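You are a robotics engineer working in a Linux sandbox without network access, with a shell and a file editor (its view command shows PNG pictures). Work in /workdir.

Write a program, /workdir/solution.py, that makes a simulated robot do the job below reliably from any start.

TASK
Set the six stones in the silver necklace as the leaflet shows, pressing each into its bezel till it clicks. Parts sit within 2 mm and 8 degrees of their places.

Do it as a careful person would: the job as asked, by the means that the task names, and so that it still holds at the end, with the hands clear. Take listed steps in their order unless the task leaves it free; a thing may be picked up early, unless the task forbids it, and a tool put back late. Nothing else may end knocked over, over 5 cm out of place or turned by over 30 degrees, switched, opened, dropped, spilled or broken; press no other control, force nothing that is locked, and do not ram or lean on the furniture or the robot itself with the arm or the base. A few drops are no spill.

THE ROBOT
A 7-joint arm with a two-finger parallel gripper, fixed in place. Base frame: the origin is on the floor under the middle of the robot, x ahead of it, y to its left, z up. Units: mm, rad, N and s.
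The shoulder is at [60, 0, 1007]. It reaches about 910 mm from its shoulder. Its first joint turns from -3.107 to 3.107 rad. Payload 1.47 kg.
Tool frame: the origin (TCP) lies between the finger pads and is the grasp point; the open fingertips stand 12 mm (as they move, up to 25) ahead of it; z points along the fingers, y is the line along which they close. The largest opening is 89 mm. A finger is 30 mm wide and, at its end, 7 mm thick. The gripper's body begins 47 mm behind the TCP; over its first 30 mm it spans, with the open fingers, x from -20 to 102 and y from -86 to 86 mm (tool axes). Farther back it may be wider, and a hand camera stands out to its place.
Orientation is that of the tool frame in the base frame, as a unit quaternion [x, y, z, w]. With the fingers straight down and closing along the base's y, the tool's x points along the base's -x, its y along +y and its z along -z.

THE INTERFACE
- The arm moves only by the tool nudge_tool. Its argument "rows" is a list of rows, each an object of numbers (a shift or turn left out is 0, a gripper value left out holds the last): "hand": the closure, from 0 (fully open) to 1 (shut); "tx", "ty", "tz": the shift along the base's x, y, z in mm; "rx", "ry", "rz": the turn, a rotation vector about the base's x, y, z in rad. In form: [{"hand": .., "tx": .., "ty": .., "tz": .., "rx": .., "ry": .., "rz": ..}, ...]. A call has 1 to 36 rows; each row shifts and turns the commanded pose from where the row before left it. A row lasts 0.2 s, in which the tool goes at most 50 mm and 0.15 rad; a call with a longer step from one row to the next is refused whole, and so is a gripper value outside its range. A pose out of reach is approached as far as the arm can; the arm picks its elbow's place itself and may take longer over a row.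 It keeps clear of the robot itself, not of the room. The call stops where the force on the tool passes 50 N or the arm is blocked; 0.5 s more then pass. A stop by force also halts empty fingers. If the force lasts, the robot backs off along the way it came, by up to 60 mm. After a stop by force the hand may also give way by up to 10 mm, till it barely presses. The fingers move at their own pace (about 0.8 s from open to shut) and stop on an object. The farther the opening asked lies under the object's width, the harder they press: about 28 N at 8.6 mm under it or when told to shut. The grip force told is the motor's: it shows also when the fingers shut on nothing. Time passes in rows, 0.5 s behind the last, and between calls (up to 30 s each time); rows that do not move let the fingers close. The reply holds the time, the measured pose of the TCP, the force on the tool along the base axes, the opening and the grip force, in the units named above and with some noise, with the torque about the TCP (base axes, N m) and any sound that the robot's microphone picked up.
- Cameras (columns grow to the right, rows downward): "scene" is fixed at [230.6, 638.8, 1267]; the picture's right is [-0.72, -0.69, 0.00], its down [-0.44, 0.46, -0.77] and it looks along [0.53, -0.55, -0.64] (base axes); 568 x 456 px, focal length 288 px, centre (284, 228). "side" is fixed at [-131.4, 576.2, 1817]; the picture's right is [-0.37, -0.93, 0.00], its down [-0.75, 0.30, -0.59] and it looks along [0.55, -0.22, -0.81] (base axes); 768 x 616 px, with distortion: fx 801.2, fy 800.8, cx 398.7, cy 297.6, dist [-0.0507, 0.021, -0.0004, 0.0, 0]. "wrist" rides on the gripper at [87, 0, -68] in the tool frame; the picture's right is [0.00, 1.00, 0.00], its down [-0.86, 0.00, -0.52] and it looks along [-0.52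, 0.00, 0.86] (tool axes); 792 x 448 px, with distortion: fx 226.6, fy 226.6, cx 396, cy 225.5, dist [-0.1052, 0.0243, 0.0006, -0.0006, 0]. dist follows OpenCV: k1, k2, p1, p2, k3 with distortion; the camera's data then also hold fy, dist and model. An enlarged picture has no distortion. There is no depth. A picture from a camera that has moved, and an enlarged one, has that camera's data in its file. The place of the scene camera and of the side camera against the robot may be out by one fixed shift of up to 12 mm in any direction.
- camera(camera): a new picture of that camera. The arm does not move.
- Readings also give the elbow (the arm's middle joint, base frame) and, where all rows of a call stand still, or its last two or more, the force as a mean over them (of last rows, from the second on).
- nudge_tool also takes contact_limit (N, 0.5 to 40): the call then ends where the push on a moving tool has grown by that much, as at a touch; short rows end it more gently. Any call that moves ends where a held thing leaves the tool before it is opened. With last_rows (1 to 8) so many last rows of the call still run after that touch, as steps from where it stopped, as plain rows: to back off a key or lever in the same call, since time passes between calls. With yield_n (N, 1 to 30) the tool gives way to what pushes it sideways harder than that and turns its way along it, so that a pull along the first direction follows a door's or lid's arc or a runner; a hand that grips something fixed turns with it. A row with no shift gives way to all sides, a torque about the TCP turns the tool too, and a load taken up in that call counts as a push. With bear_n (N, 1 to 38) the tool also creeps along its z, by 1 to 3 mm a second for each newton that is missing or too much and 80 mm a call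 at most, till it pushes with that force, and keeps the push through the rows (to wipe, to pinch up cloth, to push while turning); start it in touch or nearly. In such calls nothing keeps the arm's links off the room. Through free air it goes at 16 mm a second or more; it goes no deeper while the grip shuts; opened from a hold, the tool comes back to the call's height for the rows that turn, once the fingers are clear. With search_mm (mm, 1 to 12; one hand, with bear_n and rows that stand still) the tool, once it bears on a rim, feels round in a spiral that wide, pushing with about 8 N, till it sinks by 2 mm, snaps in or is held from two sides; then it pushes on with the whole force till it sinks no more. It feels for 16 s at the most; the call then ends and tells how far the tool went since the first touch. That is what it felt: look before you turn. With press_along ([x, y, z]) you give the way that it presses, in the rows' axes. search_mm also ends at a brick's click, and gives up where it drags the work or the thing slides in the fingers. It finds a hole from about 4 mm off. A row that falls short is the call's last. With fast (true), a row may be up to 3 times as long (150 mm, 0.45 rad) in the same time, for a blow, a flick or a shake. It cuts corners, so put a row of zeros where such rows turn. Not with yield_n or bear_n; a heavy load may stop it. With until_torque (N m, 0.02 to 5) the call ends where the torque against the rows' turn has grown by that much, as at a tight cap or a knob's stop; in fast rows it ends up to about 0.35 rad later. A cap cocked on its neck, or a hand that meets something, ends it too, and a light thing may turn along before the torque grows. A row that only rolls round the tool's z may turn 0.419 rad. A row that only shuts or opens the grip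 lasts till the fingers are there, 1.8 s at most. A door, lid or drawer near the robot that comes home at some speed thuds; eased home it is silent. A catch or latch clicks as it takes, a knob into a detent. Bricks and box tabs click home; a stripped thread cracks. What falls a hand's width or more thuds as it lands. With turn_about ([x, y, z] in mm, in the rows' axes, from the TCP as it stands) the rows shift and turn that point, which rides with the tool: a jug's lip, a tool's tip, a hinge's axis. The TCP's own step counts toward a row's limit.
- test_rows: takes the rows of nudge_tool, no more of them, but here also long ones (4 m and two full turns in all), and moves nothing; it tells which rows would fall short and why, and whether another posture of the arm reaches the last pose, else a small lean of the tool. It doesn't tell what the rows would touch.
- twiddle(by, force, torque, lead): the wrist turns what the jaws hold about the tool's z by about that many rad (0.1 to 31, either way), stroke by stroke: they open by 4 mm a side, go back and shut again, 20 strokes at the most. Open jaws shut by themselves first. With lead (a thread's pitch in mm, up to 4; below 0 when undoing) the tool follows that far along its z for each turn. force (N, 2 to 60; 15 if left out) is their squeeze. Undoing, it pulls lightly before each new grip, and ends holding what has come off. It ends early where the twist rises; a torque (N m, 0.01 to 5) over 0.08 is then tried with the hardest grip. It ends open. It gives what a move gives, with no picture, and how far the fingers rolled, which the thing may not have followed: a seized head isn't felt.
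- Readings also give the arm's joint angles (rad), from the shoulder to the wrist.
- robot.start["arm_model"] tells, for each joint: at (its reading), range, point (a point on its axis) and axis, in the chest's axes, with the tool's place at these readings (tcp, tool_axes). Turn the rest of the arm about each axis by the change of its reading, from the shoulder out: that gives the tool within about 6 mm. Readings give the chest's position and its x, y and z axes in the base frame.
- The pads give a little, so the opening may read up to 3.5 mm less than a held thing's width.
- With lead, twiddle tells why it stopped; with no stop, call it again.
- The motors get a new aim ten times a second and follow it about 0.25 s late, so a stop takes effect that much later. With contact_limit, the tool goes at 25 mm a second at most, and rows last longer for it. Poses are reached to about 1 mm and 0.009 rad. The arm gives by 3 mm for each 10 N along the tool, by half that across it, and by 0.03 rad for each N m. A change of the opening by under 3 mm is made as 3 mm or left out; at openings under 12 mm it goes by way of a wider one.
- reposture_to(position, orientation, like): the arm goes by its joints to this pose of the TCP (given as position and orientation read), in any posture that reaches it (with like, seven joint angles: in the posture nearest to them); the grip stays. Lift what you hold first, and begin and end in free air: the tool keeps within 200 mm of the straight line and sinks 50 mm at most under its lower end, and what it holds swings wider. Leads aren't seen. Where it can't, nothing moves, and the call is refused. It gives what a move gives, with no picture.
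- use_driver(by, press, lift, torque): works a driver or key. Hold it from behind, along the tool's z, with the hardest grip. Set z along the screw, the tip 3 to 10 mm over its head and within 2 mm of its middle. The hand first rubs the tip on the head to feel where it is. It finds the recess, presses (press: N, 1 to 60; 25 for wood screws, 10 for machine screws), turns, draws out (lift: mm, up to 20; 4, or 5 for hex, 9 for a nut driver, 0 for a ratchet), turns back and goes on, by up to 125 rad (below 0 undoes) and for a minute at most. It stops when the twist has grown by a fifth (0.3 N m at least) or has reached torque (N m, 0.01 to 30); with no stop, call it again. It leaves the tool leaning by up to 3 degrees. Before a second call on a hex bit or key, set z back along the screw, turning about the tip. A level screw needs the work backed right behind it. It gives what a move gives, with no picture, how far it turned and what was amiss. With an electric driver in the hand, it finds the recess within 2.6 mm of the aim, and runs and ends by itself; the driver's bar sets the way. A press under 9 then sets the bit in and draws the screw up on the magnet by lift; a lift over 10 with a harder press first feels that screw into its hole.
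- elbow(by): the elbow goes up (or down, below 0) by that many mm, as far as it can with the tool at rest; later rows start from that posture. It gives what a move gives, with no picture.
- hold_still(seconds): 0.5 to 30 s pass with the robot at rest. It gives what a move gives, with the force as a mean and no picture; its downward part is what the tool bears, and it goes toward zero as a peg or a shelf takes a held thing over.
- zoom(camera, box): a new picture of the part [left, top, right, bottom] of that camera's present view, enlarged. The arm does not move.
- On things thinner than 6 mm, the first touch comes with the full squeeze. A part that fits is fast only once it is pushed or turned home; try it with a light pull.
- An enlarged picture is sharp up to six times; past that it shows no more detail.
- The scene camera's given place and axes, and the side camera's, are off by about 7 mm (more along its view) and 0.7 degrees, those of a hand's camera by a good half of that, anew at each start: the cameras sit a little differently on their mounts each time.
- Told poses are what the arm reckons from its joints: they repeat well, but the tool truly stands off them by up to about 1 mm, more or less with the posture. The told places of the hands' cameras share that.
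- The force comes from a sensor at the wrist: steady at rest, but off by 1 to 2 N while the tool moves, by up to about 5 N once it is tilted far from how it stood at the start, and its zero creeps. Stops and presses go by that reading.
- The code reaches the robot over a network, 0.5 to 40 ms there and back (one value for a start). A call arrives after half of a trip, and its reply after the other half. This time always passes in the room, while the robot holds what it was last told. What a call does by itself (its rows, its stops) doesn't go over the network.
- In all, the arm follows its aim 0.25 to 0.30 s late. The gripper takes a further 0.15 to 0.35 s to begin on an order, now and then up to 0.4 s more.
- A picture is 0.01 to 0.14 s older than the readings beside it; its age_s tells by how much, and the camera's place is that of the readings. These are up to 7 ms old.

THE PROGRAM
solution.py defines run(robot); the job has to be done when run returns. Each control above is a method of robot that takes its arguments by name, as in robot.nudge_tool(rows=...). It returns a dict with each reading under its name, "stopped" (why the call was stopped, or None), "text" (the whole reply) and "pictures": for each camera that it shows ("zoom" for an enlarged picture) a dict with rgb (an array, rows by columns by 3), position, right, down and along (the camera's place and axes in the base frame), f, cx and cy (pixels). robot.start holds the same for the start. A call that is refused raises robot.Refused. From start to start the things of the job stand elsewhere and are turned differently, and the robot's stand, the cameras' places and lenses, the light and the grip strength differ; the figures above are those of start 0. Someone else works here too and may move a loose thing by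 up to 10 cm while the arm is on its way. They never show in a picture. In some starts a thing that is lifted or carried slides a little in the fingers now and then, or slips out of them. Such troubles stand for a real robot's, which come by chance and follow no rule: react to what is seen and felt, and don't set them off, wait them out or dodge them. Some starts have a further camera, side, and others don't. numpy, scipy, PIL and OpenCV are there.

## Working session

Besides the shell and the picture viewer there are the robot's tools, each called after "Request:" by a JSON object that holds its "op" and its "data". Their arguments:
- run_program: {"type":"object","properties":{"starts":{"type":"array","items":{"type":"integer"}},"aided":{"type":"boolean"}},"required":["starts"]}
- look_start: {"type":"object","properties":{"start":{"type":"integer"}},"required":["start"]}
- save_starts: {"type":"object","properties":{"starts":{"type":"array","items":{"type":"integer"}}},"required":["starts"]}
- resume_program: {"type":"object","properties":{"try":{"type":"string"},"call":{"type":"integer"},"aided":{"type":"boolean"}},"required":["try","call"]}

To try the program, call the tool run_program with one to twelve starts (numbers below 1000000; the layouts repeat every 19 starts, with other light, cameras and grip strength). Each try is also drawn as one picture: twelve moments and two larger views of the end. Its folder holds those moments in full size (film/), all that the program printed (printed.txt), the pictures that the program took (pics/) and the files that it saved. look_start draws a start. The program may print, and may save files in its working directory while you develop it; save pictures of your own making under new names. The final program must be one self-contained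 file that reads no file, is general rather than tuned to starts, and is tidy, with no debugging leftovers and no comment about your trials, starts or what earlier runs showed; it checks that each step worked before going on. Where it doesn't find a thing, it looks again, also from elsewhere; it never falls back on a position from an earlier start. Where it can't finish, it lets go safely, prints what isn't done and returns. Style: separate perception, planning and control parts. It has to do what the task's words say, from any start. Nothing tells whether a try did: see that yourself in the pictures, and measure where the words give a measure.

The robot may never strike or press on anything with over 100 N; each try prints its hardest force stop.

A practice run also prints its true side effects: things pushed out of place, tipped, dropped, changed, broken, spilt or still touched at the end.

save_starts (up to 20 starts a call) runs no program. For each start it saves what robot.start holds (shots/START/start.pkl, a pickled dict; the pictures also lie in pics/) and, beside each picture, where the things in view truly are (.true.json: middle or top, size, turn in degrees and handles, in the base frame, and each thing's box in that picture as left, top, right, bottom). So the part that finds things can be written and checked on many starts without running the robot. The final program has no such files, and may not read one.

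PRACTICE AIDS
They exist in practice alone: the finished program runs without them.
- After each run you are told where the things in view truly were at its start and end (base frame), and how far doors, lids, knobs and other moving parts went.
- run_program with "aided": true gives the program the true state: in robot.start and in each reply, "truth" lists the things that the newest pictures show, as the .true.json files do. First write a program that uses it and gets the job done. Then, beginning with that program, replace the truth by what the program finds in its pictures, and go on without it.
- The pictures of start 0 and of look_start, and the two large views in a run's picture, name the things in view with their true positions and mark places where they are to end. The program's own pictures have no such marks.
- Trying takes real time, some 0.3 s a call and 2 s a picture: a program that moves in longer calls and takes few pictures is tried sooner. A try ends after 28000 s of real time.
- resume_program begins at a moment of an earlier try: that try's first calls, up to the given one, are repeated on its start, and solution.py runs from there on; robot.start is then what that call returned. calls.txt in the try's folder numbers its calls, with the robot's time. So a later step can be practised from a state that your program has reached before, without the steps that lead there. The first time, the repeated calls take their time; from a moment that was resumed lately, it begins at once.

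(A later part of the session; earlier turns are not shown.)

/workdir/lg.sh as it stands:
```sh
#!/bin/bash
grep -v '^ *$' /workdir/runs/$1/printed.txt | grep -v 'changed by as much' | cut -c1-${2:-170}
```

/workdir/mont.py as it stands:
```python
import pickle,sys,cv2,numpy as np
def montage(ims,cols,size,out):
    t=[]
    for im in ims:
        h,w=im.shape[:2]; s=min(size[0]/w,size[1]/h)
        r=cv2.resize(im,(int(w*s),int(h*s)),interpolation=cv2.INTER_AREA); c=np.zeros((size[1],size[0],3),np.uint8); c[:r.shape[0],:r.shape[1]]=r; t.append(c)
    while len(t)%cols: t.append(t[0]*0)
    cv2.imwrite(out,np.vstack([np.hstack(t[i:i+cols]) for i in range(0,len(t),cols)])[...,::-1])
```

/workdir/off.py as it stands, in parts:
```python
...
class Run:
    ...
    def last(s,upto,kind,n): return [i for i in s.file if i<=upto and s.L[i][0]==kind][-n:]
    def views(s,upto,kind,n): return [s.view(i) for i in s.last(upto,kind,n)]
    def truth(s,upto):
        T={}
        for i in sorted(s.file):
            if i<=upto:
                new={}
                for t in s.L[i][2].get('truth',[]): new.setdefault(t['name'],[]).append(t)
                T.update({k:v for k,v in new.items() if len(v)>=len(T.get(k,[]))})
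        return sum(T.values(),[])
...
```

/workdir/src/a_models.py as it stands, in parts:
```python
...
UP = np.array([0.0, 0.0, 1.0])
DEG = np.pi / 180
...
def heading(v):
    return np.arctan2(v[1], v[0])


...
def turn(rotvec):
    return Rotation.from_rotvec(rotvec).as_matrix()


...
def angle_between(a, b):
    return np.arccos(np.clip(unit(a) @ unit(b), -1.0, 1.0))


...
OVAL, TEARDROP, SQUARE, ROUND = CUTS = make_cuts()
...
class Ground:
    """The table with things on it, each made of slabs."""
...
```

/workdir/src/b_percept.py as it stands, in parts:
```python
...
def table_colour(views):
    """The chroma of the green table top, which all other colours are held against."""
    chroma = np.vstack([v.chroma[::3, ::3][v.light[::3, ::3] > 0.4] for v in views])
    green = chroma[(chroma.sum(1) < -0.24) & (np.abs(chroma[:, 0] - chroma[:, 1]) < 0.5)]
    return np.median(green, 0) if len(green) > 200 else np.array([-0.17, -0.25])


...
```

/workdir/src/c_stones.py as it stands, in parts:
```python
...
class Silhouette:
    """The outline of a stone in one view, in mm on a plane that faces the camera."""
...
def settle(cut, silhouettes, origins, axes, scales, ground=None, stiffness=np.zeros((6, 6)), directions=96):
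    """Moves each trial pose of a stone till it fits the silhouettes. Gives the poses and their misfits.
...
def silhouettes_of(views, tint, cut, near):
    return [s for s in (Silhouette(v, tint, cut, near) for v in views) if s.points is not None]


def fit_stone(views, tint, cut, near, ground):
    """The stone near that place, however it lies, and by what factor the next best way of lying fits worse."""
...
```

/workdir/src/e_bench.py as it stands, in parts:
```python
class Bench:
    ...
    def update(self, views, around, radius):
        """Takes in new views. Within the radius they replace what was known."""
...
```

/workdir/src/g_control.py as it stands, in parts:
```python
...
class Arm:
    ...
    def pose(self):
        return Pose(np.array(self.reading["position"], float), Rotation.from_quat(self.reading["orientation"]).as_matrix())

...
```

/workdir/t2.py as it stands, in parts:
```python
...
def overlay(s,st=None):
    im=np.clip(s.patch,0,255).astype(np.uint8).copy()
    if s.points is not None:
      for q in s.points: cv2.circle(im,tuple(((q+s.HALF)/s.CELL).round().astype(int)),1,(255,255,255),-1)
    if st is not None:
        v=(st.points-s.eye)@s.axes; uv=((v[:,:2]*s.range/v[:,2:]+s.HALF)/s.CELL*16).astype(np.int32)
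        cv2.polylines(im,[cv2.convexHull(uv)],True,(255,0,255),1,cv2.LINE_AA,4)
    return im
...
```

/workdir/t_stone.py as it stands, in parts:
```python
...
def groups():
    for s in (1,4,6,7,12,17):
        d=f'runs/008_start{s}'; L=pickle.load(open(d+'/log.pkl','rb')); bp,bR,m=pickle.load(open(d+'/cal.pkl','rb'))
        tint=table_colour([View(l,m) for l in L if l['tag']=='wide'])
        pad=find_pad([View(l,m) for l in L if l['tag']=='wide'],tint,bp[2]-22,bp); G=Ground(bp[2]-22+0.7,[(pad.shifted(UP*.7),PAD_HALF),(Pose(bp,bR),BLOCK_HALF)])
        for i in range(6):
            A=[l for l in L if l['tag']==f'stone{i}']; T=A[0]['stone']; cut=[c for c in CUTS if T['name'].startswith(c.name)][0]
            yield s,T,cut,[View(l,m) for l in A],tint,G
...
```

```bash
cd /workdir && ./lg.sh 015_start8 220 | head -30; for s in 0 1 2; do echo "=== $s"; ./lg.sh 015_start$s 190 | grep -E 'peek (down|risen)|fall|choose|fit_stone|SETBACK|####|NONE|NO |END|Error' | sed 's/^\[ *\([0-9]*\) *[0-9]*s\]/\1/' ; done
```

```text
[  16   27s] calibrate [ 386.84 -107.75  750.86] yaw -77.61 mount [ 4.5  -0.29 -2.35] [ 0.56 -0.08 -0.45] share 0.99 
[  16   33s] update n4 r440 pad [ 451. -317.] g(393,-398)0.66 y(457,-348)0.63 r(417,-300)0.63 g(429,-378)0.50 b(547,-358)0.50 y(497,-364)0.37 y(251,16)0.34 <4.9>
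[  21   46s] lower short 0.54 off [-0.27 -0.17] STOP 
[  22   48s] route NONE (347.2,-162.4,796.1 spin 92 pitch -0) -> (322.5,-82.0,798.3 spin -111 pitch 12) 
Traceback (most recent call last):
  File "solution.py", line 1766, in run
    try: _run(Tap(robot))
         ~~~~^^^^^^^^^^^^
  File "solution.py", line 1697, in run
    empty = Job(robot).run()
  File "solution.py", line 1795, in job_run
    self.get_bearings()
    ~~~~~~~~~~~~~~~~~^^
  File "solution.py", line 1437, in get_bearings
    self.travel(raised(stance[1], 20.0))
    ~~~~~~~~~~~^^^^^^^^^^^^^^^^^^^^^^^^^
  File "solution.py", line 1377, in travel
    raise Setback("no clear way")
<run_path>.Setback: no clear way
[  22   48s] END pics 10 cpu 7 sim 30.9
=== 0
41 ####  blue oval stone 180
59 fit_stone n4 blue oval [760.93 319.63 735.97] tilt 174 yaw -63.5 misfit 0.19 lead 1.5 | truth d=[-0.07 -0.37 -0.03] tilt 180 yaw 120.0 
60 choose cost 2.61 grip (755.5,319.9,761.5 spin 152 pitch -32) w 30.3/42.3 held [ 8.93  0.09 24.52] -> (457.4,304.0,754.2 spin 113 pitch 63) tilt 90 
69    fall 8.8
72    peek down in tool [ 6. -0. 26.] at [435.0, 317.0, 748.0] tilt 84 yaw 55.0 w 26.8
77    peek risen in tool [-21.  15.  41.] at [442.0, 330.0, 741.0] tilt 90 yaw 61.0 w 37.6
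95 fit_stone n4 blue oval [439.54 327.5  741.4 ] tilt 86 yaw 58.7 misfit 0.20 lead 2.1 | truth d=[-0.46  0.5   0.4 ] tilt 90 yaw 61.0 
96 choose cost 0.36 grip (433.5,331.1,759.9 spin 107 pitch 0) w 32.0/44.0 held [-7.05 -0.   18.51] -> (444.3,307.0,754.6 spin 96 pitch 63) tilt 23 
105    fall 0.5
108    peek down in tool [-7.  0. 21.] at [434.0, 318.0, 741.0] tilt 29 yaw 38.0 w 31.6
113    peek risen in tool [-34.  -1.  32.] at [435.0, 316.0, 736.0] tilt 0 yaw 38.0 w 38.4
113 ####  yellow round stone 90
131 fit_stone n4 yellow round [532.38 217.   737.42] tilt 93 yaw -49.9 misfit 0.26 lead 1.2 | truth d=[ 0.38 -0.   -0.58] tilt 90 yaw -49.0 
149 fit_stone n4 yellow round [532.05 216.93 737.58] tilt 96 yaw -55.6 misfit 0.32 lead 1.1 | truth d=[ 0.05 -0.07 -0.42] tilt 90 yaw -49.0 
167 fit_stone n4 yellow round [532.4  216.89 737.48] tilt 93 yaw -44.1 misfit 0.27 lead 1.2 | truth d=[ 0.4  -0.11 -0.52] tilt 90 yaw -49.0 
185 fit_stone n4 yellow round [530.58 216.33 735.89] tilt 165 yaw 77.7 misfit 0.33 lead 1.1 | truth d=[-1.42 -0.67 -2.11] tilt 90 yaw -49.0 
203 fit_stone n4 yellow round [532.41 217.05 737.37] tilt 91 yaw -50.8 misfit 0.28 lead 1.2 | truth d=[ 0.41  0.05 -0.63] tilt 90 yaw -49.0 
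203 END pics 81 cpu 48 sim 278.3
=== 1
41 ####  red teardrop stone 180
59 fit_stone n4 red teardrop [750.49 282.9  736.19] tilt 177 yaw -146.4 misfit 0.08 lead 3.7 | truth d=[-0.51  0.9   0.19] tilt 180 yaw -146.0 
59 route NONE (744.1,275.4,760.8 spin -153 pitch -32) -> (645.7,222.8,766.5 spin -96 pitch 55) 
60 choose cost 2.14 grip (744.0,275.3,760.9 spin -153 pitch -24) w 26.6/38.6 held [ 0.93  0.18 26.67] -> (567.9,79.8,754.5 spin -99 pitch 63) tilt 90 
69    fall 4.7
72    peek down in tool [ 1.  0. 26.] at [567.0, 56.0, 744.0] tilt 93 yaw -168.0 w 26.3
77    peek risen in tool [-23.  -0.  49.] at [568.0, 47.0, 736.0] tilt 180 yaw -97.0 w 33.8
95 fit_stone n4 red teardrop [567.87  47.59 736.17] tilt 178 yaw -96.7 misfit 0.06 lead inf | truth d=[-0.13  0.59  0.17] tilt 180 yaw -97.0 
96 choose cost 1.68 grip (566.0,32.9,760.4 spin 80 pitch 63) w 27.3/39.3 held [-14.87   0.08  24.15] -> (585.5,51.5,758.7 spin 99 pitch -40) tilt 75 
105    fall 9.1
108    peek down in tool [-14.  -0.  23.] at [592.0, 26.0, 750.0] tilt 78 yaw 105.0 w 26.6
113    peek risen in tool [-6. -7. 66.] at [590.0, 5.0, 736.0] tilt 180 yaw -63.0 w 34.9
131 fit_stone n4 red teardrop [590.36   5.93 736.18] tilt 177 yaw -62.6 misfit 0.06 lead 4.7 | truth d=[0.36 0.93 0.18] tilt 180 yaw -63.0 
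132 choose cost 1.67 grip (585.0,16.3,760.8 spin 116 pitch -32) w 27.0/39.0 held [ 3.14  0.   27.06] -> (597.9,48.8,754.5 spin 70 pitch 63) tilt 88 
141    fall 5.5
144    peek down in tool [ 3.  1. 27.] at [605.0, 73.0, 745.0] tilt 85 yaw 84.0 w 26.6
149    peek risen in tool [-22.  -1.  51.] at [605.0, 83.0, 736.0] tilt 180 yaw -88.0 w 33.5
167 fit_stone n4 red teardrop [604.94  83.92 736.21] tilt 178 yaw -89.1 misfit 0.06 lead inf | truth d=[-0.06  0.92  0.21] tilt 180 yaw -88.0 
168 choose cost 1.60 grip (604.8,100.2,757.8 spin -100 pitch 63) w 27.2/39.2 held [-11.82   0.08  24.26] -> (580.3,66.8,758.7 spin -97 pitch -40) tilt 76 
177    fall 6.9
180    peek down in tool [-10.   0.  24.] at [580.0, 90.0, 747.0] tilt 77 yaw 85.0 w 26.6
185    peek risen in tool [ 3.  3. 59.] at [577.0, 102.0, 736.0] tilt 180 yaw -76.0 w 34.9
203 fit_stone n4 red teardrop [577.16 102.84 736.21] tilt 178 yaw -76.5 misfit 0.06 lead 5.0 | truth d=[0.16 0.84 0.21] tilt 180 yaw -76.0 
204 choose cost 1.65 grip (574.5,113.7,760.8 spin 91 pitch -32) w 27.2/39.2 held [ 3.55  0.06 26.81] -> (573.8,66.9,754.5 spin 68 pitch 63) tilt 84 
213    fall 5.6
216    peek down in tool [ 2. -0. 26.] at [580.0, 90.0, 745.0] tilt 85 yaw 65.0 w 26.6
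221    peek risen in tool [-22.  -1.  50.] at [581.0, 100.0, 736.0] tilt 180 yaw -88.0 w 34.6
221 ####  yellow round stone 180
239 fit_stone n4 yellow round [681.23 125.36 736.3 ] tilt 180 yaw -117.0 misfit 0.07 lead 3.5 | truth d=[0.23 1.36 0.3 ] tilt 180 yaw -39.0 
240 choose cost 1.74 grip (672.2,139.2,757.9 spin -70 pitch 63) w 16.0/28.0 held [-11.77   0.    24.54] -> (646.1,177.2,769.3 spin -122 pitch -32) tilt 85 
249    fall 6.0
252    peek down in tool [-11.  -0.  25.] at [652.0, 199.0, 754.0] tilt 85 yaw 0.0 w 15.8
257    peek risen in tool [ 7. -2. 49.] at [653.0, 197.0, 748.0] tilt 90 yaw -21.0 w 22.7
275 fit_stone n4 yellow round [652.73 199.36 748.45] tilt 84 yaw -8.6 misfit 0.23 lead 1.2 | truth d=[-0.27  2.36  0.45] tilt 90 yaw -21.0 
276 choose cost 0.32 grip (654.6,206.5,769.8 spin 56 pitch 0) w 16.0/28.0 held [-7.4   0.   21.36] -> (648.6,215.0,764.8 spin -95 pitch 63) tilt 21 
285    fall 0.5
288    peek down in tool [-8.  0. 22.] at [653.0, 199.0, 749.0] tilt 27 yaw -79.0 w 15.8
293    peek risen in tool [-33.  -1.  32.] at [653.0, 201.0, 746.0] tilt 0 yaw -79.0 w 22.7
293 ####  blue oval stone 30
311 fit_stone n4 blue oval [745.52 197.52 743.97] tilt 31 yaw -86.0 misfit 0.14 lead 5.0 | truth d=[-0.48  1.52  1.97] tilt 29 yaw 94.0 
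312 choose cost 0.87 grip (745.5,196.7,766.7 spin 99 pitch 0) w 24.9/36.9 held [ 0.74  0.33 22.76] -> (593.9,27.0,759.2 spin 117 pitch -24) tilt 10 
321    fall 0.0
324    peek down in tool [-1. -1. 24.] at [598.0, 17.0, 738.0] tilt 9 yaw 101.0 w 24.1
329    peek risen in tool [10.  0. 48.] at [599.0, 18.0, 736.0] tilt 0 yaw 104.0 w 31.7
329 END pics 119 cpu 66 sim 459.4
=== 2
41 ####  green square stone 180
59 fit_stone n4 green square [524.31 355.66 736.2 ] tilt 175 yaw -164.7 misfit 0.13 lead 2.6 | truth d=[ 0.31 -0.34  0.2 ] tilt 180 yaw -74.0 
60 choose cost 1.76 grip (533.8,350.2,761.0 spin -66 pitch -32) w 18.0/30.0 held [ 3.88 -0.03 26.83] -> (550.1,392.5,754.6 spin 66 pitch 63) tilt 80 
69    fall 6.8
72    peek down in tool [ 4. -0. 28.] at [543.0, 418.0, 745.0] tilt 90 yaw 15.0 w 18.0
77    peek risen in tool [-22.  -1.  51.] at [540.0, 426.0, 736.0] tilt 180 yaw 55.0 w 24.8
95 fit_stone n4 green square [540.97 425.18 736.25] tilt 171 yaw -125.6 misfit 0.21 lead 1.7 | truth d=[ 0.97 -0.82  0.25] tilt 180 yaw 55.0 
96 choose cost 2.03 grip (548.1,417.6,761.0 spin -87 pitch -32) w 21.6/33.6 held [ 4.25 -0.   26.55] -> (549.6,392.7,754.6 spin 66 pitch 63) tilt 76 
106    fall 5.2
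109    peek down in tool [ 3.  0. 30.] at [543.0, 420.0, 744.0] tilt 75 yaw 171.0 w 18.0
114    peek risen in tool [-19.  -0.  56.] at [539.0, 433.0, 736.0] tilt 180 yaw -112.0 w 28.1
132 fit_stone n4 green square [539.7  431.74 736.23] tilt 173 yaw 68.3 misfit 0.23 lead 1.6 | truth d=[ 0.7  -1.26  0.23] tilt 180 yaw -112.0 
133 choose cost 1.83 grip (545.3,418.4,760.5 spin 73 pitch 63) w 18.3/30.3 held [-15.07   0.15  23.94] -> (530.8,429.4,759.3 spin 93 pitch -32) tilt 79 
142    fall 7.3
145    peek down in tool [-14.  -1.  25.] at [548.0, 412.0, 746.0] tilt 85 yaw -141.0 w 18.0
150    peek risen in tool [-7. -0. 60.] at [557.0, 403.0, 736.0] tilt 180 yaw -87.0 w 25.2
168 fit_stone n4 green square [557.71 402.78 736.2 ] tilt 177 yaw 3.7 misfit 0.11 lead 3.1 | truth d=[ 0.71 -0.22  0.2 ] tilt 180 yaw -87.0 
169 choose cost 1.83 grip (566.1,395.2,761.0 spin -79 pitch -32) w 18.2/30.2 held [ 3.59 -0.11 27.04] -> (549.8,392.7,754.6 spin 66 pitch 63) tilt 83 
179    fall 6.6
182    peek down in tool [ 2.  0. 28.] at [544.0, 417.0, 744.0] tilt 88 yaw 13.0 w 18.0
187    peek risen in tool [-22.   0.  51.] at [541.0, 426.0, 736.0] tilt 180 yaw 60.0 w 24.8
205 fit_stone n4 green square [541.23 424.52 736.22] tilt 173 yaw -119.8 misfit 0.17 lead 2.0 | truth d=[ 0.23 -1.48  0.22] tilt 180 yaw 60.0 
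206 choose cost 1.82 grip (545.9,406.5,755.8 spin 65 pitch 63) w 18.5/30.5 held [-9.01  0.21 25.45] -> (526.5,433.8,758.9 spin 92 pitch -40) tilt 72 
215    fall 5.0
218    peek down in tool [-8. -1. 28.] at [543.0, 417.0, 743.0] tilt 74 yaw 30.0 w 18.0
223    peek risen in tool [ 3.  0. 59.] at [551.0, 409.0, 736.0] tilt 180 yaw 90.0 w 24.8
223 ####  green square stone 90
241 fit_stone n4 green square [447.68 295.21 739.21] tilt 86 yaw 28.7 misfit 0.15 lead 2.3 | truth d=[ 0.68 -0.79  0.21] tilt 90 yaw -149.0 
242 choose cost 0.66 grip (451.4,289.3,758.2 spin -95 pitch 0) w 18.3/30.3 held [-6.99 -0.   19.01] -> (387.4,265.5,756.6 spin -99 pitch 55) tilt 31 
251    fall -0.5
254    peek down in tool [-9. -0. 20.] at [393.0, 257.0, 740.0] tilt 35 yaw 172.0 w 18.0
259    peek risen in tool [-33.   0.  33.] at [391.0, 259.0, 736.0] tilt 0 yaw 166.0 w 25.2
259 ####  red teardrop stone 33
277 fit_stone n4 red teardrop [567.13 180.08 740.94] tilt 31 yaw 169.9 misfit 0.15 lead 2.6 | truth d=[ 0.13 -0.92  0.94] tilt 33 yaw 170.0 
278 choose cost 0.74 grip (573.6,174.9,760.3 spin 119 pitch 0) w 25.5/30.5 held [ 8.25 -0.5  19.36] -> (460.1,129.5,758.9 spin 87 pitch -24) tilt 7 
287    fall 1.4
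290    peek down in tool [ 8. -1. 20.] at [460.0, 129.0, 738.0] tilt 9 yaw 132.0 w 25.6
295    peek risen in tool [20. -1. 43.] at [460.0, 130.0, 736.0] tilt 0 yaw 133.0 w 32.4
295 END pics 106 cpu 62 sim 414.0
```

```bash
cd /workdir && cat > turnstat.py <<'E'
import re,sys,glob
for d in sys.argv[1:]:
    print('==',d)
    cur={}
    for l in open(f'/workdir/runs/{d}/printed.txt'):
        if '####' in l: print(' ',l.split('####')[1].strip())
        elif 'fit_stone' in l:
            m=re.search(r'tilt (\d+) yaw \S+ misfit (\S+) lead (\S+)',l); t=re.search(r'truth.*tilt (\d+)',l)
            if m and (float(m[2])>0.36 or float(m[3])<1.2): print('    dud',m.groups(),t and t[1])
            elif not m: print('    none')
            else: cur={'t0':m[1]+'/'+(t[1] if t else '?')}
        elif ' choose ' in l:
            if 'NONE' in l: print('    choose NONE'); continue
            p=re.findall(r'pitch (-?\d+)',l); cur.update(p=p,plan=l.split('tilt')[-1].split()[0],w=l.split(' w ')[1].split()[0],cost=l.split('cost ')[1].split()[0])
        elif ' fall ' in l: cur['fall']=l.split()[-1]
        elif 'peek down' in l:
            m=re.search(r'in tool (\[.*?\]) at \[(.*?)\] tilt (\d+)',l); cur['down']=m and (m[1],m[2].split()[-1],m[3])
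        elif 'peek risen' in l:
            m=re.search(r'tilt (\d+)',l); print('   ',' '.join(f'{k}={v}' for k,v in cur.items()).replace("'",""),'->',m and m[1])
        elif 'SETBACK' in l: print('   ',l.strip()[12:])
E
python3 turnstat.py 015_start{3,6,7,10,11,12,17,18}
```

```text
== 015_start3
  blue oval stone 180
    t0=178/180 p=[-32, 63] plan=86 w=23.3/35.3 cost=2.23 fall=2.0 down=([ 6. -0. 27.], 748.0, 86) -> 180
    t0=178/180 p=[-32, 63] plan=87 w=31.5/43.5 cost=1.92 fall=3.2 down=([ 3. -0. 28.], 745.0, 86) -> 90
    t0=89/90 p=[12, -40] plan=37 w=31.5/43.5 cost=0.60 fall=0.5 down=([ 3.  0. 18.], 743.0, 38) -> 0
  green square stone 180
    dud ('178', '0.44', '1.3') 180
     SETBACK the stone is no longer where it was
    t0=179/180 p=[45, -40] plan=95 w=18.0/23.0 cost=2.77 fall=9.7 down=([-14.  -0.  26.], 748.0, 95) -> 90
    t0=93/90 p=[24, 63] plan=54 w=18.3/30.3 cost=1.31 fall=-1.4 down=([-6. -1. 20.], 741.0, 52) -> 0
  green square stone 180
    t0=179/180 p=[-32, 63] plan=84 w=18.0/30.0 cost=1.78 fall=7.2 down=([ 3.  0. 27.], 745.0, 85) -> 180
    t0=177/180 p=[-32, 63] plan=87 w=18.2/30.2 cost=1.85 fall=5.7 down=([ 2.  0. 27.], 744.0, 85) -> 90
    t0=86/90 p=[0, 63] plan=23 w=18.1/30.1 cost=0.57 fall=0.3 down=([-7. -0. 17.], 741.0, 27) -> 0
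== 015_start6
  green square stone 180
    t0=179/180 p=[63, -40] plan=76 w=17.9/29.9 cost=1.83 fall=12.0 down=([-14.   0.  22.], 751.0, 77) -> 0
  green square stone 90
    t0=84/90 p=[63, 0] plan=25 w=19.6/31.6 cost=4.94 fall=-5.0 down=([-10.   1.  21.], 740.0, 30) -> 0
== 015_start7
  green square stone 180
    t0=176/180 p=[55, -40] plan=87 w=18.3/30.3 cost=2.04 fall=7.6 down=([-9. -0. 26.], 745.0, 85) -> 180
  yellow round stone 122
     SETBACK the stone is no longer where it was
    t0=87/90 p=[45, 55] plan=84 w=14.9/26.9 cost=2.42 fall=-0.8 down=([-8. -1. 21.], 738.0, 93) -> 90
    t0=87/90 p=[0, -32] plan=55 w=16.0/28.0 cost=0.74 fall=-1.2 down=([ 3.  1. 22.], 740.0, 58) -> 0
  red teardrop stone 29
    t0=29/29 p=[24, 0] plan=5 w=25.7/37.7 cost=0.53 fall=-5.3 down=([-1. -1. 25.], 747.0, 6) -> 0
== 015_start10
  green square stone 180
    dud ('0', '0.30', '1.1') 180
  yellow round stone 122
    t0=123/122 p=[-12, 63] plan=48 w=15.9/27.9 cost=1.02 fall=0.9 down=([-3. -1. 25.], 740.0, 46) -> 0
== 015_start11
  yellow round stone 90
    t0=84/90 p=[45, -12] plan=27 w=16.0/28.0 cost=0.58 fall=0.6 down=([-10.  -0.  20.], 740.0, 33) -> 0
  green square stone 34
    t0=34/34 p=[12, 45] plan=1 w=19.5/31.5 cost=0.87 fall=1.3 down=([-11.  -1.  19.], 737.0, 2) -> 0
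  red teardrop stone 32
    t0=31/32 p=[-12, -40] plan=8 w=21.0/33.0 cost=0.73 fall=0.0 down=([13.  0. 18.], 747.0, 5) -> 0
== 015_start12
  red teardrop stone 180
    t0=178/180 p=[-32, 63] plan=83 w=27.1/39.1 cost=1.78 fall=5.3 down=([ 4. -0. 27.], 746.0, 85) -> 180
    t0=176/180 p=[63, -32] plan=85 w=27.5/39.5 cost=1.79 fall=4.2 down=([-11.   0.  25.], 744.0, 86) -> 180
    t0=179/180 p=[-32, 63] plan=84 w=27.2/39.2 cost=1.69 fall=5.3 down=([ 2. -0. 27.], 745.0, 85) -> 180
    t0=177/180 p=[-32, 63] plan=85 w=27.4/39.4 cost=1.78 fall=5.2 down=([ 3. -0. 27.], 745.0, 85) -> 180
    t0=178/180 p=[-40, 63] plan=76 w=27.3/39.3 cost=1.70 fall=8.1 down=([ 7.  0. 26.], 749.0, 78) -> 180
  green square stone 180
     SETBACK the stone is no longer where it was
    t0=176/180 p=[-32, 63] plan=88 w=22.2/34.2 cost=2.14 fall=4.0 down=([ 2. -1. 27.], 745.0, 85) -> 180
    t0=176/180 p=[63, -32] plan=81 w=22.1/34.1 cost=1.78 fall=3.9 down=([-12.   1.  24.], 745.0, 85) -> 90
    t0=88/90 p=[0, 55] plan=33 w=18.2/30.2 cost=0.70 fall=1.2 down=([-7. -0. 18.], 741.0, 35) -> 0
  blue oval stone 42
    t0=40/42 p=[12, -24] plan=4 w=31.7/43.7 cost=0.48 fall=0.7 down=([ 3. -0. 24.], 747.0, 5) -> 0
== 015_start17
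  yellow round stone 157
    t0=162/157 p=[-40, 63] plan=95 w=16.0/28.0 cost=2.48 fall=9.2 down=([ 4.  0. 26.], 747.0, 100) -> 180
    t0=176/180 p=[63, -40] plan=73 w=16.1/28.1 cost=1.67 fall=9.8 down=([-12.   1.  23.], 749.0, 77) -> 90
    t0=84/90 p=[0, 55] plan=29 w=16.0/28.0 cost=0.30 fall=-0.9 down=([-10.   0.  20.], 739.0, 35) -> 0
  red teardrop stone 28
    t0=26/28 p=[24, 0] plan=2 w=20.3/32.3 cost=0.37 fall=-4.8 down=([ 2. -1. 24.], 737.0, 3) -> 0
  blue oval stone 26
    t0=27/26 p=[12, 0] plan=15 w=23.0/35.0 cost=0.44 fall=-8.4 down=([-3.  0. 24.], 739.0, 11) -> 0
== 015_start18
  red teardrop stone 180
    t0=179/180 p=[-32, 63] plan=86 w=27.1/39.1 cost=1.76 fall=1.9 down=([-0.  0. 28.], 742.0, 83) -> 90
    t0=86/90 p=[0, -40] plan=46 w=26.5/38.5 cost=0.71 fall=-0.1 down=([ 7.  0. 17.], 741.0, 50) -> 0
  green square stone 180
     SETBACK a move was cut short (stopped in row 8: the held thing left the tool; the commanded pose is now the measured one)
```

```bash
cd /workdir && cat t2.py; for s in 3 7 12; do ./lg.sh 015_start$s 200 | grep -B3 -A3 'no longer' | grep -E 'fit_stone|no longer'; done; ./lg.sh 015_start10 200 | sed -n '/#### .*green/,/####.*yell/p' | cut -c1-190; ./lg.sh 015_start18 200 | sed -n '/#### .*green/,$p' | cut -c1-190
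```

```text
from off import *
r=Run('014_start13'); V=r.views(204,'camera',4); tint=table_colour(V); ims=[]
def overlay(s,st=None):
    im=np.clip(s.patch,0,255).astype(np.uint8).copy()
    if s.points is not None:
      for q in s.points: cv2.circle(im,tuple(((q+s.HALF)/s.CELL).round().astype(int)),1,(255,255,255),-1)
    if st is not None:
        v=(st.points-s.eye)@s.axes; uv=((v[:,:2]*s.range/v[:,2:]+s.HALF)/s.CELL*16).astype(np.int32)
        cv2.polylines(im,[cv2.convexHull(uv)],True,(255,0,255),1,cv2.LINE_AA,4)
    return im
if __name__=='__main__':
  st=Stone(SQUARE,Pose(np.array([707.1,315.4,736.2]),turn(UP*-42*DEG)@turn([np.pi,0,0])))
  for i in (212,239):
    v=r.views(i,'zoom',1)[0]; s=Silhouette(v,tint,SQUARE,st.pose.p); ims+=[v.rgb,overlay(s,st)]; print(stone_is_there(v,tint,st))
  montage(ims,4,(450,300),'v/m.png')
[ 191  446s] SETBACK the stone is no longer where it was
[ 119  290s] SETBACK the stone is no longer where it was
[ 139  325s] fit_stone n4 yellow round [ 504.42 -199.52  738.  ] tilt 87 yaw 106.4 misfit 0.12 lead 1.9 | truth d=[-0.58  1.48 -0.  ] tilt 90 yaw 111.0 
[ 247  508s] SETBACK the stone is no longer where it was
[ 267  535s] fit_stone n4 green square [646.43 389.81 736.26] tilt 176 yaw -178.6 misfit 0.13 lead 2.3 | truth d=[0.43 0.81 0.26] tilt 180 yaw 1.0 
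[  41  109s] ####  green square stone 180
[  59  138s] fit_block n4 d=[ 1.7  -0.51  0.  ] dyaw -0.19 share 0.35 
[  59  143s] update n4 r200 pad [609. 232.] y(273,495)0.49 y(662,340)0.78 y(830,302)0.37 g(599,107)0.79 r(523,253)0.73 g(539,187)0.72 b(635,223)0.72 y(621,177)0.72 
[  59  145s] fit_stone n4 green square [597.51 106.05 736.5 ] tilt 0 yaw 43.1 misfit 0.30 lead 1.1 | truth d=[-1.49  1.05  0.5 ] tilt 180 yaw 132.0 
[  77  171s] fit_block n4 d=[ 0.23 -0.15  0.  ] dyaw 0.07 share 0.31 
[  77  174s] update n4 r200 pad [609. 233.] y(273,495)0.49 y(662,340)0.78 y(830,302)0.37 g(599,105)0.79 b(635,223)0.75 g(539,189)0.73 r(523,253)0.73 y(621,177)0.72 
[  77  175s] fit_stone n4 green square [597.16 105.49 736.5 ] tilt 0 yaw 40.8 misfit 0.32 lead 1.3 | truth d=[-1.84  0.49  0.5 ] tilt 180 yaw 132.0 
[  77  175s] ####  yellow round stone 122
[ 132  340s] ####  green square stone 180
[ 150  374s] update n4 r200 pad [468. 362.] y(127,434)0.33 r(434,192)0.74 g(566,343)0.80 y(432,305)0.73 b(404,339)0.72 g(534,291)0.69 y(436,369)0.68 
[ 150  375s] fit_stone n4 green square [566.87 344.12 736.25] tilt 179 yaw 56.7 misfit 0.06 lead 5.2 | truth d=[-1.13 -0.88  0.25] tilt 180 yaw 57.0 
[ 150  376s] turning_moves 10 costs [1.95 1.95 2.05 2.05 2.06] 
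[ 151  380s] choose cost 1.95 grip (557.2,350.5,761.1 spin 111 pitch -32) w 22.0/34.0 held [ 3.34  0.01 27.18] -> (289.7,353.0,754.6 spin 93 pitch 63) tilt 86 
[ 156  387s] lower short -0.07 off [0.31 0.34]  
[ 158  389s] grasp want 22.0 got 22.0 force 21.2 j [1.332, 0.84, -0.672, 1.784, -0.127, 0.571, -1.59] 
[ 160  392s]     ~ nudge_tool heard None stop stopped in row 8: the held thing left the tool; the commanded pose is now the measured one
[ 160  392s] SETBACK a move was cut short (stopped in row 8: the held thing left the tool; the commanded pose is now the measured one)
[ 180  419s] fit_block n4 d=[1.17 0.5  0.  ] dyaw 0.08 share 0.23 
[ 180  420s] fit_block n4 d=[-9.01 -3.01  0.  ] dyaw -0.17 share 0.23 
[ 180  428s] update n4 r200 pad [468. 362.] y(127,434)0.33 b(397,342)0.74 r(433,190)0.74 g(533,290)0.72 y(433,306)0.69 g(487,334)0.63 y(435,368)0.49 <4.1>
[ 180  429s] fit_stone n4 green square [533.86 293.14 736.1 ] tilt 0 yaw -6.7 misfit 0.09 lead 6.2 | truth d=[-0.14 -0.86  0.1 ] tilt 0 yaw -6.0 
All six stones are set.
[ 180  429s] END pics 66 cpu 42 sim 250.1
```

```bash
cd /workdir && for s in 1 2 3 12 17; do ./lg.sh 015_start$s 200 | grep -E ' fall | lower |choose' | awk '/choose/{c=$0; sub(/.*-> /,"",c); n=0} / lower /{n++; l=$0; sub(/.*short/,"",l); if(n==1) a=l; else print c, "| pick", a, "| fall", f, "| rel", l} / fall /{f=$NF}' | sed 's/^([^)]*pitch//' ; done
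```

```text
 | pick  -0.49 off [0.18 0.05] STOP  | fall  | rel  -0.19 off [ 0.67 -0.51] STOP 
 63) tilt 90  | pick  -0.54 off [-0.02  0.52]   | fall 4.7 | rel  0.26 off [-0.57  0.01] STOP 
 -40) tilt 75  | pick  0.42 off [-0.45  0.27]   | fall 9.1 | rel  -0.12 off [ 0.13 -0.59] STOP 
 63) tilt 88  | pick  0.01 off [ 0.51 -0.09]   | fall 5.5 | rel  0.17 off [-0.2  -0.25] STOP 
 -40) tilt 76  | pick  0.05 off [ 0.55 -0.07]   | fall 6.9 | rel  0.28 off [-0.29 -0.41] STOP 
 63) tilt 84  | pick  0.17 off [ 0.01 -0.31]   | fall 5.6 | rel  0.37 off [-0.2  -0.52] STOP 
 -32) tilt 85  | pick  -0.53 off [0.16 0.68]   | fall 6.0 | rel  0.24 off [-0.16  0.07] STOP 
 63) tilt 21  | pick  -0.21 off [-0.72 -0.52]   | fall 0.5 | rel  1.26 off [ 0.75 -0.87] STOP 
 -24) tilt 10  | pick  -0.33 off [ 0.57 -0.11]   | fall 0.0 | rel  0.34 off [-0.05  0.02] STOP 
 | pick  0.03 off [0.18 0.58] STOP  | fall  | rel  0.03 off [-0.37 -0.78] STOP 
 63) tilt 80  | pick  -0.01 off [-0.38  0.28]   | fall 6.8 | rel  0.20 off [-0.06 -0.35] STOP 
 63) tilt 76  | pick  -0.41 off [0.16 0.84]   | fall 5.2 | rel  0.30 off [ 0.36 -0.05] STOP 
 -32) tilt 79  | pick  -0.52 off [-0.49 -0.18]   | fall 7.3 | rel  0.21 off [0.22 0.74] STOP 
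 63) tilt 83  | pick  0.17 off [-0.31  0.06]   | fall 6.6 | rel  0.30 off [ 0.64 -0.69] STOP 
 -40) tilt 72  | pick  0.10 off [0.51 0.07]   | fall 5.0 | rel  0.42 off [-0.1   0.78] STOP 
 55) tilt 31  | pick  0.78 off [0.24 0.04]   | fall -0.5 | rel  2.01 off [0.09 0.82] STOP 
 -24) tilt 7  | pick  -0.60 off [-0.57 -0.51]   | fall 1.4 | rel  0.55 off [0.91 0.2 ] STOP 
 | pick  -0.03 off [ 0.1  -0.44] STOP  | fall  | rel  0.07 off [0.2  0.69] STOP 
 63) tilt 86  | pick  0.19 off [0.09 0.04]   | fall 2.0 | rel  0.39 off [-0.18  0.34] STOP 
 63) tilt 87  | pick  0.86 off [0.1  0.52]   | fall 3.2 | rel  0.56 off [ 0.42 -0.43] STOP 
 -40) tilt 37  | pick  0.27 off [ 0.6  -0.14]   | fall 0.5 | rel  0.53 off [-0.02  0.28] STOP 
 -40) tilt 95  | pick  -0.33 off [ 0.87 -0.61]   | fall 9.7 | rel  0.48 off [-0.55  0.19] STOP 
 63) tilt 54  | pick  -0.12 off [ 0.43 -0.01]   | fall -1.4 | rel  -0.15 off [-0.61  0.24] STOP 
 63) tilt 84  | pick  -0.11 off [ 0.92 -0.54]   | fall 7.2 | rel  0.25 off [ 0.2 -0. ] STOP 
 63) tilt 87  | pick  0.29 off [-0.52  0.24]   | fall 5.7 | rel  0.55 off [-0.52  0.56] STOP 
 63) tilt 23  | pick  -0.12 off [0.41 0.13]   | fall 0.3 | rel  0.55 off [ 0.05 -0.06] STOP 
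 | pick  -0.03 off [ 0.03 -0.12] STOP  | fall  | rel  -0.03 off [0.15 0.02] STOP 
 63) tilt 83  | pick  -0.18 off [0.08 0.19]   | fall 5.3 | rel  0.32 off [-0.24 -0.79] STOP 
 -32) tilt 85  | pick  -0.46 off [0.34 0.41]   | fall 4.2 | rel  0.25 off [-0.37 -0.65] STOP 
 63) tilt 84  | pick  -0.76 off [ 0.19 -0.19]   | fall 5.3 | rel  0.52 off [-0.06 -0.39] STOP 
 63) tilt 85  | pick  0.39 off [-0.32 -0.12]   | fall 5.2 | rel  0.22 off [ 0.24 -0.28] STOP 
 63) tilt 76  | pick  -0.34 off [-0.02 -0.07]   | fall 8.1 | rel  0.12 off [-0.32  0.19] STOP 
 63) tilt 88  | pick  0.34 off [-0.22 -0.43]   | fall 4.0 | rel  0.41 off [-0.01 -0.69] STOP 
 -32) tilt 81  | pick  0.54 off [-0.14  0.13]   | fall 3.9 | rel  0.24 off [-0.1  -0.17] STOP 
 55) tilt 33  | pick  -1.05 off [-0.34  0.5 ]   | fall 1.2 | rel  0.11 off [-0.26 -0.38] STOP 
 -24) tilt 4  | pick  -1.09 off [-0.02  0.05]   | fall 0.7 | rel  1.19 off [-0.25 -0.99] STOP 
 | pick  0.62 off [-0.02  0.58] STOP  | fall  | rel  0.72 off [-0.37  0.32] STOP 
 63) tilt 95  | pick  -0.31 off [0.4  0.18]   | fall 9.2 | rel  0.69 off [ 0.16 -1.01] STOP 
 -40) tilt 73  | pick  -0.37 off [-0.71  0.79]   | fall 9.8 | rel  0.24 off [-0.35 -0.2 ] STOP 
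 55) tilt 29  | pick  -0.37 off [0.22 0.31]   | fall -0.9 | rel  1.12 off [-0.38  0.1 ] STOP 
 0) tilt 2  | pick  0.57 off [ 0.45 -0.04]   | fall -4.8 | rel  1.26 off [-0.3   0.02] STOP 
 0) tilt 15  | pick  0.35 off [ 0.58 -0.15]   | fall -8.4 | rel  0.05 off [-0.37  0.28] STOP 
```

```bash
cd /workdir && cat > t3.py <<'E'
from t2 import *
def truth_pose(t):
    return t
def case(name,call,cut,near):
    r=Run(name); V=r.views(call,'camera',4); tint=table_colour(V); Z=r.views(call,'zoom',4)
    return r,tint,Z
if __name__=='__main__':
  ims=[]
  for name,call,cut,near in (('015_start10',59,SQUARE,(599,105,736)),('015_start0',131,ROUND,(532,217,738))):
    r,tint,Z=case(name,call,cut,near); near=np.array(near,float)
    G=Ground(730,[])
    st,lead=fit_stone(Z,tint,cut,near,G); print(st.tilt/DEG,st.misfit,lead)
    ims+=[overlay(Silhouette(v,tint,cut,near),st) for v in Z]
  montage(ims,4,(400,400),'v/m.png')
E
python3 t3.py; for s in 3 7 12; do ./lg.sh 015_start$s 200 | grep -B6 'no longer' | grep -E 'fit_stone'; done;  ./lg.sh 015_start3 200 | grep 'misfit 0.44'
```

```text
15.015823614892561 0.306894155809953 1.0609075464184277
90.50429962800033 0.3103357869097343 1.0412003563512817
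[ 168  405s] fit_stone n4 green square [280.46 406.07 735.95] tilt 178 yaw -41.0 misfit 0.44 lead 1.3 | truth d=[-0.54  1.07 -0.05] tilt 180 yaw -41.0 
[ 186  434s] fit_stone n4 green square [280.68 406.25 735.99] tilt 180 yaw 138.4 misfit 0.27 lead 1.8 | truth d=[-0.32  1.25 -0.01] tilt 180 yaw -41.0 
[ 114  281s] fit_stone n4 yellow round [ 447.35 -209.78  737.67] tilt 117 yaw 7.3 misfit 0.15 lead 1.8 | truth d=[ 0.35  2.22 -0.33] tilt 122 yaw 111.0 
[ 242  499s] fit_stone n4 green square [551.36 414.08 736.23] tilt 178 yaw -174.1 misfit 0.20 lead 1.9 | truth d=[0.36 0.08 0.23] tilt 180 yaw 6.0 
[ 168  405s] fit_stone n4 green square [280.46 406.07 735.95] tilt 178 yaw -41.0 misfit 0.44 lead 1.3 | truth d=[-0.54  1.07 -0.05] tilt 180 yaw -41.0 
```

View /workdir/v/m.png

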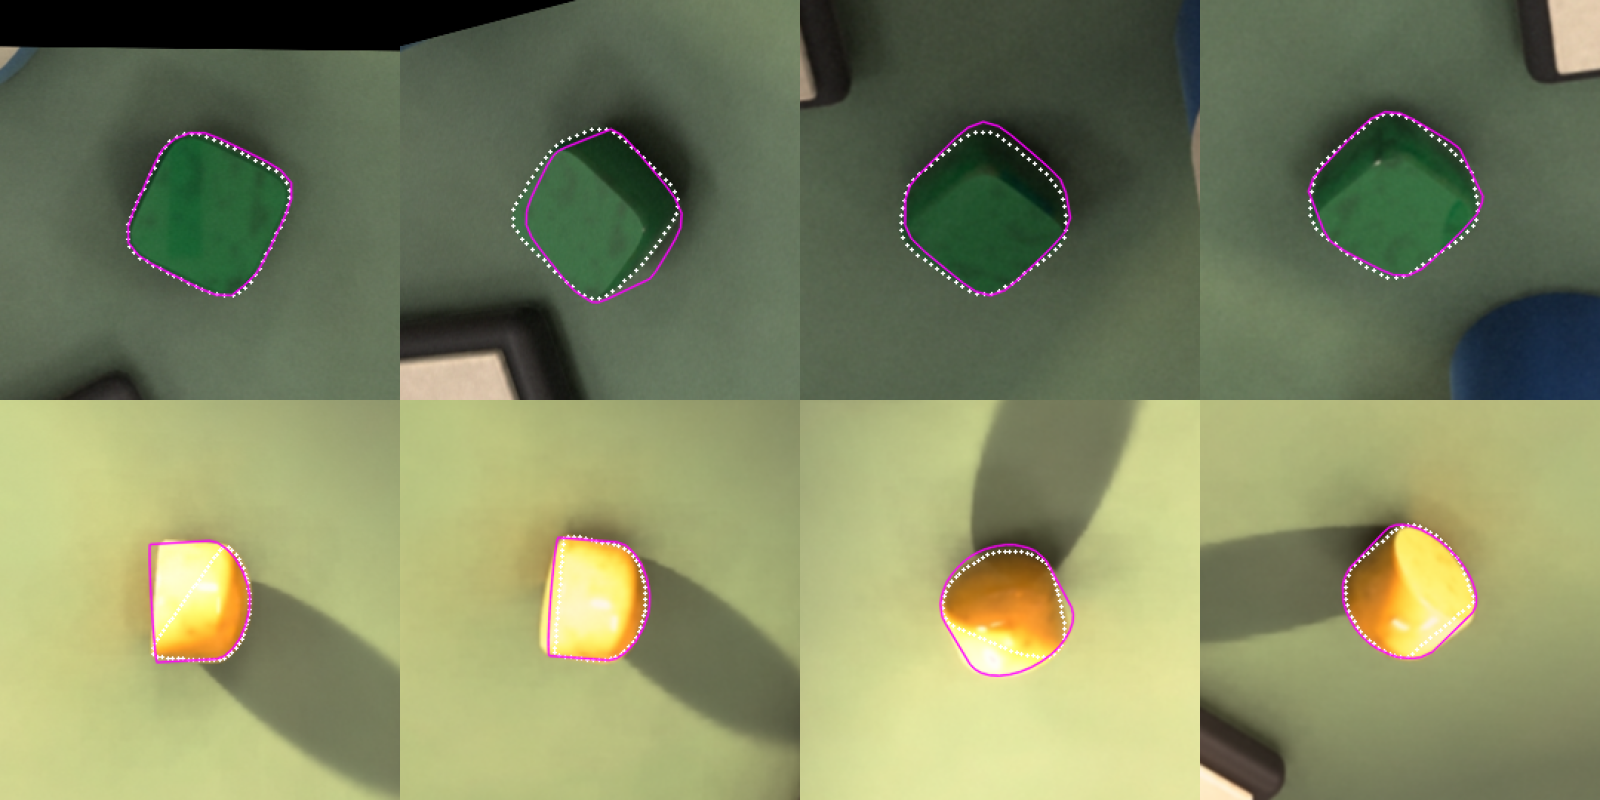

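```bash
cd /workdir && ./lg.sh 015_start10 200 | grep -E 'calibrate|lower' | head -4; cat > t4.py <<'E'
from t3 import *
r,tint,Z=case('015_start10',59,SQUARE,0); near=np.array([599,105,736.3]); G=Ground(730,[])
print([ (t['centre'],t['tilt'],t['yaw']) for t in r.truth(59) if t['name'].startswith('green')], [(t['name'],t['centre'],t['yaw']) for t in r.truth(59) if 'neck' in t['name']])
S=silhouettes_of(Z,tint,SQUARE,near)
for yaw in (-3,132-45,132):
  for k in ([0,1,2,3],[0],[1],[2],[3]):
    o,a,m=settle(SQUARE,[S[i] for i in k],near[None],(turn(UP*yaw*DEG)@turn([np.pi,0,0]))[None],(3,2,1,.7,.5,.35,.35,.35),G)
    print(yaw,k,o,angle_between(a[0][:,2],UP)/DEG,m)
  if yaw==-3: continue
for v in Z: print(v.pose.p, heading(v.pose.R[:,0])/DEG)
for i in r.last(59,'zoom',4): print(r.L[i][2]['joint angles'], r.L[i][2]['pictures']['zoom'].get('age_s'))
E
python3 t4.py | tail -14
```

```text
[  16   29s] calibrate [441.19 422.66 751.14] yaw -137.86 mount [-3.7   3.29  1.49] [ 0.43 -0.05  0.07] share 0.99 
[  21   58s] lower short 0.86 off [-0.41  0.17] STOP 
[  26   69s] lower short 0.86 off [0.03 0.06] STOP 
[  27   71s] calibrate [441.15 422.61 752.  ] yaw -137.87 mount [-3.7   3.57  1.06] [ 0.43 -0.06  0.07] share 0.91 
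87 [0, 1, 2, 3] [[597.72 105.78 736.39]] 170.16367679938347 [0.52]
87 [0] [[598.83 106.37 738.09]] 148.59930855437253 [0.41]
87 [1] [[598.67 104.36 736.74]] 161.32250741757875 [0.27]
87 [2] [[598.82 106.83 737.37]] 156.71732701468324 [0.38]
87 [3] [[595.16 106.57 736.95]] 162.89222014805773 [0.36]
132 [0, 1, 2, 3] [[597.53 105.99 736.26]] 178.439798594799 [0.36]
132 [0] [[597.69 105.87 736.49]] 177.4758530673694 [0.02]
132 [1] [[598.06 104.81 736.49]] 177.05096604110184 [0.03]
132 [2] [[597.65 106.84 736.5 ]] 178.6250296259449 [0.03]
132 [3] [[596.15 106.79 736.5 ]] 178.87729016279445 [0.02]
[608.03  92.65 926.14] -157.52065459605132
[543.81 -41.46 925.35] -128.9478175457061
[713.26 214.31 925.97] -48.89374381953991
[488.09 223.85 926.54] 41.10359494898468Traceback (most recent call last):
  File "/workdir/t4.py", line 11, in <module>
    for i in r.last(59,'zoom',4): print(r.L[i][2]['joint angles'], r.L[i][2]['pictures']['zoom'].get('age_s'))
                                        ~~~~~~~~~^^^^^^^^^^^^^^^^
KeyError: 'joint angles'
```

```bash
cd /workdir && python3 - <<'E'
from off import *
r=Run('015_start10')
for t in r.truth(59): print(t['name'],t.get('centre'),t.get('yaw'),t.get('size'))
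E
nproc; free -g | head -2
```

```text
setting block [442.0, 422.0, 744.0] -138.0 [190.0, 160.0, 28.0]
blue oval stone [634.0, 222.0, 746.0] 6.0 [32.0, 23.0, 13.0]
red teardrop stone [526.0, 253.0, 736.0] -43.0 [20.0, 27.0, 13.0]
green square stone [540.0, 189.0, 746.0] -42.0 [22.0, 22.0, 13.0]
green square stone [599.0, 105.0, 736.0] 132.0 [22.0, 22.0, 13.0]
yellow round stone [661.0, 340.0, 738.0] 31.0 [16.0, 16.0, 13.0]
yellow round stone [622.0, 176.0, 746.0] 23.0 [16.0, 16.0, 13.0]
yellow duster [218.0, 447.0, 742.0] None None
pink flannel [376.0, 626.0, 749.0] None None
stone pad [610.0, 231.0, 735.0] -39.0 [115.0, 170.0, 10.0]
necklace leaflet [698.0, 481.0, 863.0] -48.0 [420.0, 193.0, 265.0]
polish bottle [644.0, 91.0, 769.0] -45.0 [32.0, 32.0, 78.0]
rouge stick [694.0, 141.0, 762.0] -45.0 [22.0, 22.0, 64.0]
dusting brush [743.0, 190.0, 773.0] -45.0 [27.0, 27.0, 86.0]
care kit tray [790.0, 43.0, 744.0] -45.0 [176.0, 390.0, 28.0]
2
               total        used        free      shared  buff/cache   available
Mem:               3           0           3           0           0           3
```

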